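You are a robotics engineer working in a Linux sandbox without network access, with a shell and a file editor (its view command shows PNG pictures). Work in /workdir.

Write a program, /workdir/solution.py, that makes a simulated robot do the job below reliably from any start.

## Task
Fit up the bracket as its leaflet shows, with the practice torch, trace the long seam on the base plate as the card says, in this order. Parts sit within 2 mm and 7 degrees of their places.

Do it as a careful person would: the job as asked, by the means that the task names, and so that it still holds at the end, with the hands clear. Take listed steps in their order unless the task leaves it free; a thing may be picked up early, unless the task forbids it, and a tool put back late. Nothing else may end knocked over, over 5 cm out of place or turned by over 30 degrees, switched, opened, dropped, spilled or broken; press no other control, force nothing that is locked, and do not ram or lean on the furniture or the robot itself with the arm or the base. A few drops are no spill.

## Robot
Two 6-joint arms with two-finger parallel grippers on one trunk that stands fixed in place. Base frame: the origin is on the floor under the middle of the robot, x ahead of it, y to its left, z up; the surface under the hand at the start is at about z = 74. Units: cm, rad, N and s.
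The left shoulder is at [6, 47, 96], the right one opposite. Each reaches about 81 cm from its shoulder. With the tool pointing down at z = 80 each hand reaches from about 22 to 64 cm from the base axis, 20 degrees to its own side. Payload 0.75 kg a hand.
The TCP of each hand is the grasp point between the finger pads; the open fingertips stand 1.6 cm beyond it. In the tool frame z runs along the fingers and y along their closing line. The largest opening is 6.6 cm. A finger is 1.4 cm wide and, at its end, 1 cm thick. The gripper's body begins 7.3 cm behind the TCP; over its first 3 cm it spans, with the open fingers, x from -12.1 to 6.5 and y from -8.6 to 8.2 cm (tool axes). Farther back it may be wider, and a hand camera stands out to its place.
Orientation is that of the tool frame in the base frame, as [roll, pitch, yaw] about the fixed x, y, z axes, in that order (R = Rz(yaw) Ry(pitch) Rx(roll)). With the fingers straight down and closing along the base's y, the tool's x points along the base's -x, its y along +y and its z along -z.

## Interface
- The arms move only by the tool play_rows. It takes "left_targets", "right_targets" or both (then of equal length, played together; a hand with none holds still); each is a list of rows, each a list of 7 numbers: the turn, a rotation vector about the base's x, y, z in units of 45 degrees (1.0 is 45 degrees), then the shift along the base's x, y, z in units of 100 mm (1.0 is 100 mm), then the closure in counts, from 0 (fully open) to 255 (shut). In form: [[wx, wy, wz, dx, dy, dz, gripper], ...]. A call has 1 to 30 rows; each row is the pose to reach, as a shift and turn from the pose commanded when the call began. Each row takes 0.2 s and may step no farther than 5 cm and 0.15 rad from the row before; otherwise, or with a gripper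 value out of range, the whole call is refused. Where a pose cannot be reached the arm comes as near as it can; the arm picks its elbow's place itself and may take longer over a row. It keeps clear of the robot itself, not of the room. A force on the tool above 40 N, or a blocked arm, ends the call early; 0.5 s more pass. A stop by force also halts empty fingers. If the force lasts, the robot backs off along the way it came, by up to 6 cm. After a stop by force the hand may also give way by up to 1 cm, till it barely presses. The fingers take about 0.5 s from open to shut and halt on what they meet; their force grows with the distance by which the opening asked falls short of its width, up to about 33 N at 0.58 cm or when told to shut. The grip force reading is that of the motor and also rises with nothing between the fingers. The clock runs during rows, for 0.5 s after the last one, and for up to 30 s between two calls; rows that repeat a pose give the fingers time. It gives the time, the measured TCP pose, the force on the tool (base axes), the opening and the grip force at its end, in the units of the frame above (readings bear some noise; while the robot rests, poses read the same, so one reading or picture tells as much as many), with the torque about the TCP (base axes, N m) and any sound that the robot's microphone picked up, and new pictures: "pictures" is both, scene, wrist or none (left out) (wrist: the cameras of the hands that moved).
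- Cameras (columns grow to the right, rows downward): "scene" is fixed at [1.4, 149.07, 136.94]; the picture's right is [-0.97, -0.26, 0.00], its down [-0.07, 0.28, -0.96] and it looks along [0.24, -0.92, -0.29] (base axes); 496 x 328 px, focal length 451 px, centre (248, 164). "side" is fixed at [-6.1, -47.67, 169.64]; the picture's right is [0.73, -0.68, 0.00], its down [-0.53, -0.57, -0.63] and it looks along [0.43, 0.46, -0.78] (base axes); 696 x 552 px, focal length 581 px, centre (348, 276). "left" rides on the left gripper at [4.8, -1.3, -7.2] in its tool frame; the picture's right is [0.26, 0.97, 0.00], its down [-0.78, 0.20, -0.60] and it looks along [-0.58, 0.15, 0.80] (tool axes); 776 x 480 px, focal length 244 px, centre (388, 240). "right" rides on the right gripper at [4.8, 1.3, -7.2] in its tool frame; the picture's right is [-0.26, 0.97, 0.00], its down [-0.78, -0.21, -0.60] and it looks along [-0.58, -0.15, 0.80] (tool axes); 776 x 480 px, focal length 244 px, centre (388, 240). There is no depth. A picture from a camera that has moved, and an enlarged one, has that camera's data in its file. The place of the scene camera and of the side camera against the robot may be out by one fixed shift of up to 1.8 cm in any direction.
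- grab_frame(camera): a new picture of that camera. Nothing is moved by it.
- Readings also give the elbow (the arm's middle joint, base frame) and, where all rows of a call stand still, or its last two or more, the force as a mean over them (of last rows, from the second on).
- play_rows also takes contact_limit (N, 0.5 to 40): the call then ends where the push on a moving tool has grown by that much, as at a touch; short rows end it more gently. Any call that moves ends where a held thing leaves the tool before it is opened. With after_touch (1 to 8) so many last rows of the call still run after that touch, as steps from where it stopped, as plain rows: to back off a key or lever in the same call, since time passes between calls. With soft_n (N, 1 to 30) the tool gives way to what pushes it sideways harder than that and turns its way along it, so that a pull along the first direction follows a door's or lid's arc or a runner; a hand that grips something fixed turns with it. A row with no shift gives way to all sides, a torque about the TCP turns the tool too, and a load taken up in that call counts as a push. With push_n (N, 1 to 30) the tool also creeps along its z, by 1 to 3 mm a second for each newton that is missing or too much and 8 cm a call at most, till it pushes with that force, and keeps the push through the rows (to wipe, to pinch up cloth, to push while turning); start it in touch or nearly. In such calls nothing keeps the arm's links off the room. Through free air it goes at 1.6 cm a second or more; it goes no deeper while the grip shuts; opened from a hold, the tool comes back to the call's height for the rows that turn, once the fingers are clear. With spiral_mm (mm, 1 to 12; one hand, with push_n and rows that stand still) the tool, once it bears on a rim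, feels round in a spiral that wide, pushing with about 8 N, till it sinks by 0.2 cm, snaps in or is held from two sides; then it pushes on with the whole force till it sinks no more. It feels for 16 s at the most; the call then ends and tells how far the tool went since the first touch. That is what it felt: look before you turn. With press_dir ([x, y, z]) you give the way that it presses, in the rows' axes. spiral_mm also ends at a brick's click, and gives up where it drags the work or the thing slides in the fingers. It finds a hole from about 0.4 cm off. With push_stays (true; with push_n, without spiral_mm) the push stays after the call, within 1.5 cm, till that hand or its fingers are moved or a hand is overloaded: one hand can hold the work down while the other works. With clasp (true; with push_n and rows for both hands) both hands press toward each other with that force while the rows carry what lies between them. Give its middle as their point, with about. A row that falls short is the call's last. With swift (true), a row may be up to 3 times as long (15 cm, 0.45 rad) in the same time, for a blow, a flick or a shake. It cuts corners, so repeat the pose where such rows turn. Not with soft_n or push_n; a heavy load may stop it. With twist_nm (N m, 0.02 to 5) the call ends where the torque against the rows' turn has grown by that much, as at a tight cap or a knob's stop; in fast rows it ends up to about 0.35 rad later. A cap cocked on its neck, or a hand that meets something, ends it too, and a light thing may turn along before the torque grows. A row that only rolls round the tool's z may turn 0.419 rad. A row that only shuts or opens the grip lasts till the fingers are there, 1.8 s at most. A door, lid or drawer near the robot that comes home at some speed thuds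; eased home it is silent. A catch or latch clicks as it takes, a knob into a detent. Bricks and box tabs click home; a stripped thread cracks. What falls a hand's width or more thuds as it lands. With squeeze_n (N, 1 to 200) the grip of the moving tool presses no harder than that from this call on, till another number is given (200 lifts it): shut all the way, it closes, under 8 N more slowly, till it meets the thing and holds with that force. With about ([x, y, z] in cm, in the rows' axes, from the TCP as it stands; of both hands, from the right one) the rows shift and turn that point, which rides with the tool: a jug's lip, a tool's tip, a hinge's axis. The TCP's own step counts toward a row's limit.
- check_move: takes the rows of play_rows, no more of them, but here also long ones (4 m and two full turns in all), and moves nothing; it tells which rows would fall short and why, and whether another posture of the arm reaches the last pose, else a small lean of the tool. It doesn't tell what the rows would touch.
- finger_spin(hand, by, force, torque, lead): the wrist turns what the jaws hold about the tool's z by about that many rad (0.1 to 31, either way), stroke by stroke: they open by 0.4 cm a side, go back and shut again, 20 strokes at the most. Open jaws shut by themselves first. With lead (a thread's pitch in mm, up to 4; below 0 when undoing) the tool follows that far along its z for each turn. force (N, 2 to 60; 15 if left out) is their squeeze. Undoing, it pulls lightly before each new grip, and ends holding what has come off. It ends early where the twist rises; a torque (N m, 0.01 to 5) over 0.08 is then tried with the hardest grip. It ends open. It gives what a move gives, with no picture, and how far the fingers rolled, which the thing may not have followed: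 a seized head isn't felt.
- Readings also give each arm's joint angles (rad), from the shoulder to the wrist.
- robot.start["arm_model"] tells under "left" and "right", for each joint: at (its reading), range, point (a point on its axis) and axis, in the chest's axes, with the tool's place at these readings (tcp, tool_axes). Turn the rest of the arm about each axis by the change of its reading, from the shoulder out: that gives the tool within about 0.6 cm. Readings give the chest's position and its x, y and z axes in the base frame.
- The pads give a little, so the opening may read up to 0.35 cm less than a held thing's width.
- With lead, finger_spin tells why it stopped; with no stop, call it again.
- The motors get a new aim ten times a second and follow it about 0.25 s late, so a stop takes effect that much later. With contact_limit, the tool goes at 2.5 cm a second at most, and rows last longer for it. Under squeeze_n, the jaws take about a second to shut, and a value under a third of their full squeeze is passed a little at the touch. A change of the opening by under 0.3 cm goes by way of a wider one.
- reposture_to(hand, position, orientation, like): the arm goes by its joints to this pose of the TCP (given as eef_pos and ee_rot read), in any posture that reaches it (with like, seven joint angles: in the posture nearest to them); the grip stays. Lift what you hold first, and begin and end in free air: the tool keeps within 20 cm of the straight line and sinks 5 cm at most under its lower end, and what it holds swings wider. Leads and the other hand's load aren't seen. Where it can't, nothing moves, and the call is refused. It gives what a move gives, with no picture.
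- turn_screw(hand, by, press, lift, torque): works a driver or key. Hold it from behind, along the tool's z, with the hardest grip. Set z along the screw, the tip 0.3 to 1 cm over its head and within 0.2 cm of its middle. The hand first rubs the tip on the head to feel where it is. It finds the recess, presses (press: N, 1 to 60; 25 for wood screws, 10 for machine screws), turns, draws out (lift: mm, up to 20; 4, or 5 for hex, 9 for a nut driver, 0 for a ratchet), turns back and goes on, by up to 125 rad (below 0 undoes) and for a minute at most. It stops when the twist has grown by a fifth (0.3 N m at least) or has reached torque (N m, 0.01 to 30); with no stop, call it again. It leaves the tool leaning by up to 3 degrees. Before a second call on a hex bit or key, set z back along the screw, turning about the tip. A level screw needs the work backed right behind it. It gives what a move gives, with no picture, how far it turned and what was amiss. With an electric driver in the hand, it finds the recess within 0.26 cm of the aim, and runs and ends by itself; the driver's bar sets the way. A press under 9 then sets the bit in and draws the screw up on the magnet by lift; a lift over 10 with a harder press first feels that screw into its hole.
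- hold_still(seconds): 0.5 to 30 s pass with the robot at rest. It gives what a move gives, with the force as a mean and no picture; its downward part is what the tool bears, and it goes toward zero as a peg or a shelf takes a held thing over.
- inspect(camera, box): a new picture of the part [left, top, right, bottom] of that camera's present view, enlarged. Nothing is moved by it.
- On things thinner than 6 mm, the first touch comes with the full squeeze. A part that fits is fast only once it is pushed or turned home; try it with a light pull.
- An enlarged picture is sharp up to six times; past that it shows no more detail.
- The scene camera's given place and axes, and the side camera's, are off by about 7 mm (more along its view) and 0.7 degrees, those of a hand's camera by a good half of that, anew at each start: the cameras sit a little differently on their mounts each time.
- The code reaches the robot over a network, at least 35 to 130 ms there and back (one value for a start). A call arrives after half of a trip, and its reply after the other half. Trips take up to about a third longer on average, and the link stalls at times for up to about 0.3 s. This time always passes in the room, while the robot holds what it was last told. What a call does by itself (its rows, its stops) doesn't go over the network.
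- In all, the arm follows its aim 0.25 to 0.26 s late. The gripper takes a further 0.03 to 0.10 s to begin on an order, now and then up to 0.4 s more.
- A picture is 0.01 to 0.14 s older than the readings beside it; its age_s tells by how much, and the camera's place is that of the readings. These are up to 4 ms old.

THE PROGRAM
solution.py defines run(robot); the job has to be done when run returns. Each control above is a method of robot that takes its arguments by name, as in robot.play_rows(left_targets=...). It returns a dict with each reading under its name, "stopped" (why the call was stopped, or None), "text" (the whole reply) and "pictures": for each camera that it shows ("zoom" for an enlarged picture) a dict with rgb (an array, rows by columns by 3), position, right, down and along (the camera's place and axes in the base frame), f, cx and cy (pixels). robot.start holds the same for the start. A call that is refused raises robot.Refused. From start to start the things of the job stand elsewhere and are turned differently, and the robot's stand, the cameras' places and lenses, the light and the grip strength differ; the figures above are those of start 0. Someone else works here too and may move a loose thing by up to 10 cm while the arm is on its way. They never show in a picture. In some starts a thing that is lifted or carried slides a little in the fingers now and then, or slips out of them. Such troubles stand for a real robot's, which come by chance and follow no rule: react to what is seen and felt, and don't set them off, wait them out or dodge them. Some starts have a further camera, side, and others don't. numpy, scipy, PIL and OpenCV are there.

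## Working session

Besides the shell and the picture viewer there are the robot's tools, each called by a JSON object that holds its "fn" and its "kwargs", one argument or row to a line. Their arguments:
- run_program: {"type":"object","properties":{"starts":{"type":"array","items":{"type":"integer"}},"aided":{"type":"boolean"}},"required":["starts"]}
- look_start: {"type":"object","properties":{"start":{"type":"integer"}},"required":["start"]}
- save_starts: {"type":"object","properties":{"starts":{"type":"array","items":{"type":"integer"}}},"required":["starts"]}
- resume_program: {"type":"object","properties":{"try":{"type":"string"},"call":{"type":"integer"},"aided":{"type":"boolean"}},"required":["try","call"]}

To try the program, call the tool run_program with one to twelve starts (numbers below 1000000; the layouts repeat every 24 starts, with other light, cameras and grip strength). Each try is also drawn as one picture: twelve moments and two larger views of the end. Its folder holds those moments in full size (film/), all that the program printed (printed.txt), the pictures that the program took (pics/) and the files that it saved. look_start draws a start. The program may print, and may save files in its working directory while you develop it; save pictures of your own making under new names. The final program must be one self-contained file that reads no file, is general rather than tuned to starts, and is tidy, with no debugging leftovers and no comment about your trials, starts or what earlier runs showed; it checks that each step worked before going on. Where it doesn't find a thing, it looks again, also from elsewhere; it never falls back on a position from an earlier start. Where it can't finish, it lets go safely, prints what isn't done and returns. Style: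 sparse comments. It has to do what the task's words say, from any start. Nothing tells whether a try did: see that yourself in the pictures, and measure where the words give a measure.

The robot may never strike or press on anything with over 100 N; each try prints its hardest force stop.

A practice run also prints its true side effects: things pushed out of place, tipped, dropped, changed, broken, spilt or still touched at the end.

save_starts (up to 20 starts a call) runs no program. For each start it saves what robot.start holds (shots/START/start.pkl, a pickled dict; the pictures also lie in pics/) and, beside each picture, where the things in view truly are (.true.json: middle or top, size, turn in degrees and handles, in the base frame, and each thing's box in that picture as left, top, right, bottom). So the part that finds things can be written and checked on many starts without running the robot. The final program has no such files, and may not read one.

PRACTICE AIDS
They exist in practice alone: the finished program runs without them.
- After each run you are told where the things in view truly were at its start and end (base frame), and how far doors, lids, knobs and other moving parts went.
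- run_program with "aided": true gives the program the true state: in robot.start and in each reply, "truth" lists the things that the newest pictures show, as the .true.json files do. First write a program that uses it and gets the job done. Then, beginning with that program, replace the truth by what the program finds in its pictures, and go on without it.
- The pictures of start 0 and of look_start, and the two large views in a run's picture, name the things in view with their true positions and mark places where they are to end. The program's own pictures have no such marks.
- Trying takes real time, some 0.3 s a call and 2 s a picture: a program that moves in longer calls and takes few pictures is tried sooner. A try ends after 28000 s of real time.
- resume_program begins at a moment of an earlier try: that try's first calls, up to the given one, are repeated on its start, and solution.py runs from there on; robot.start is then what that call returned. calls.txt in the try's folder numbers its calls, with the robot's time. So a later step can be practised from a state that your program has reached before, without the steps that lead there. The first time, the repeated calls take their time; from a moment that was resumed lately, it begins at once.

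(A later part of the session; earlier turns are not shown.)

View /tmp/a.png

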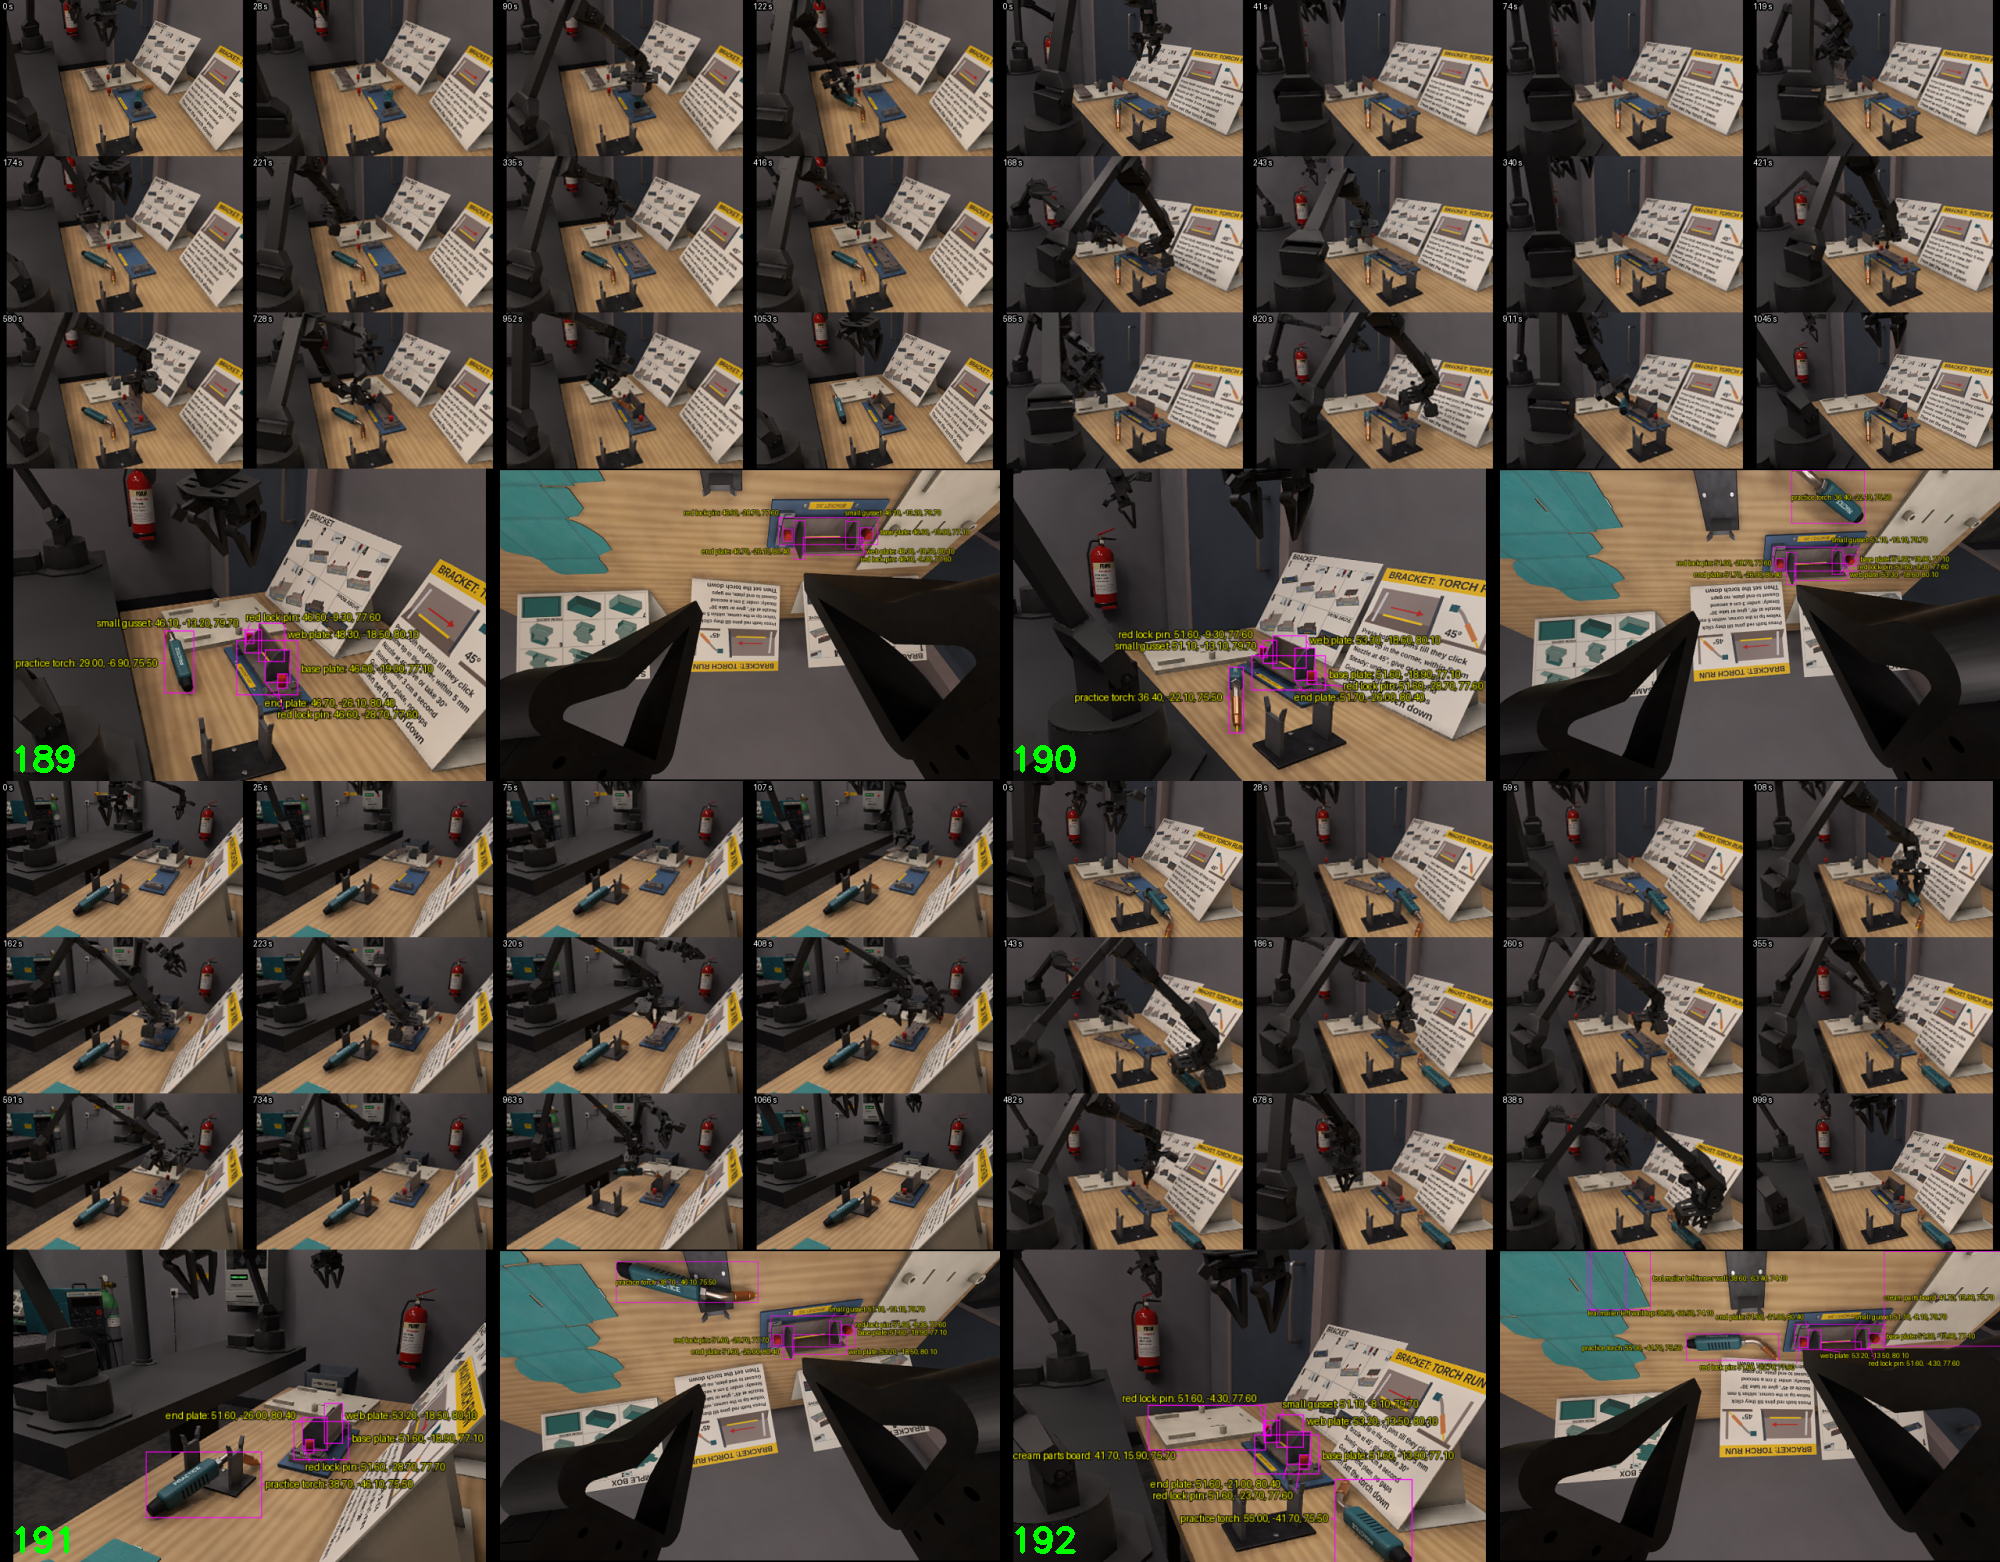

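View /tmp/b.png

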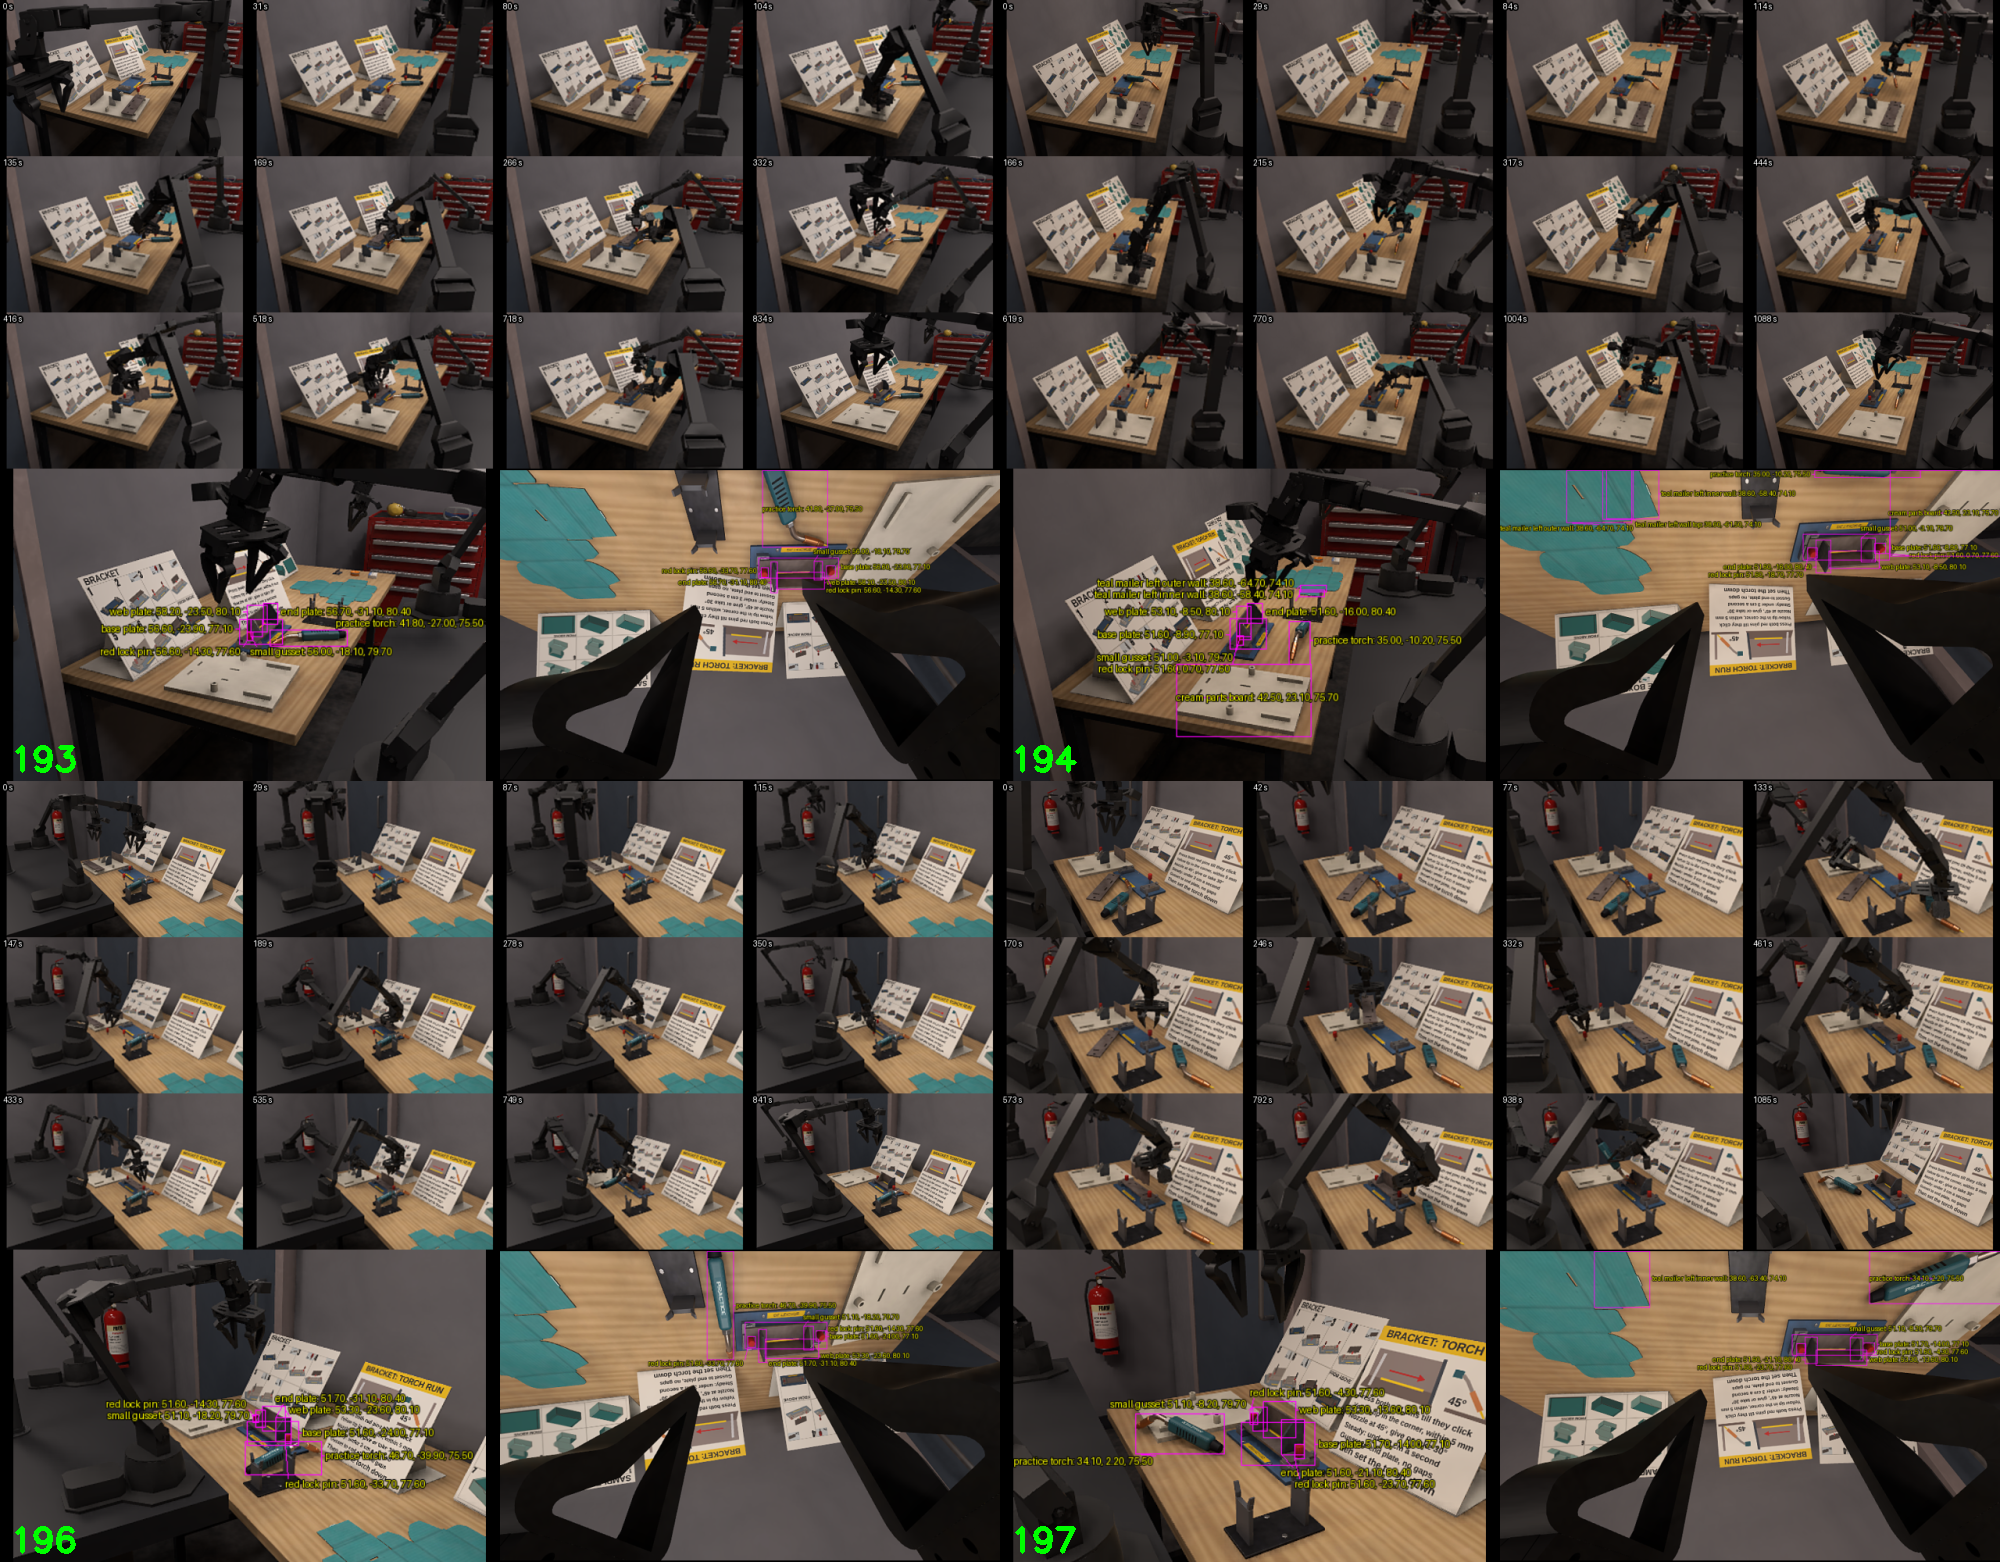

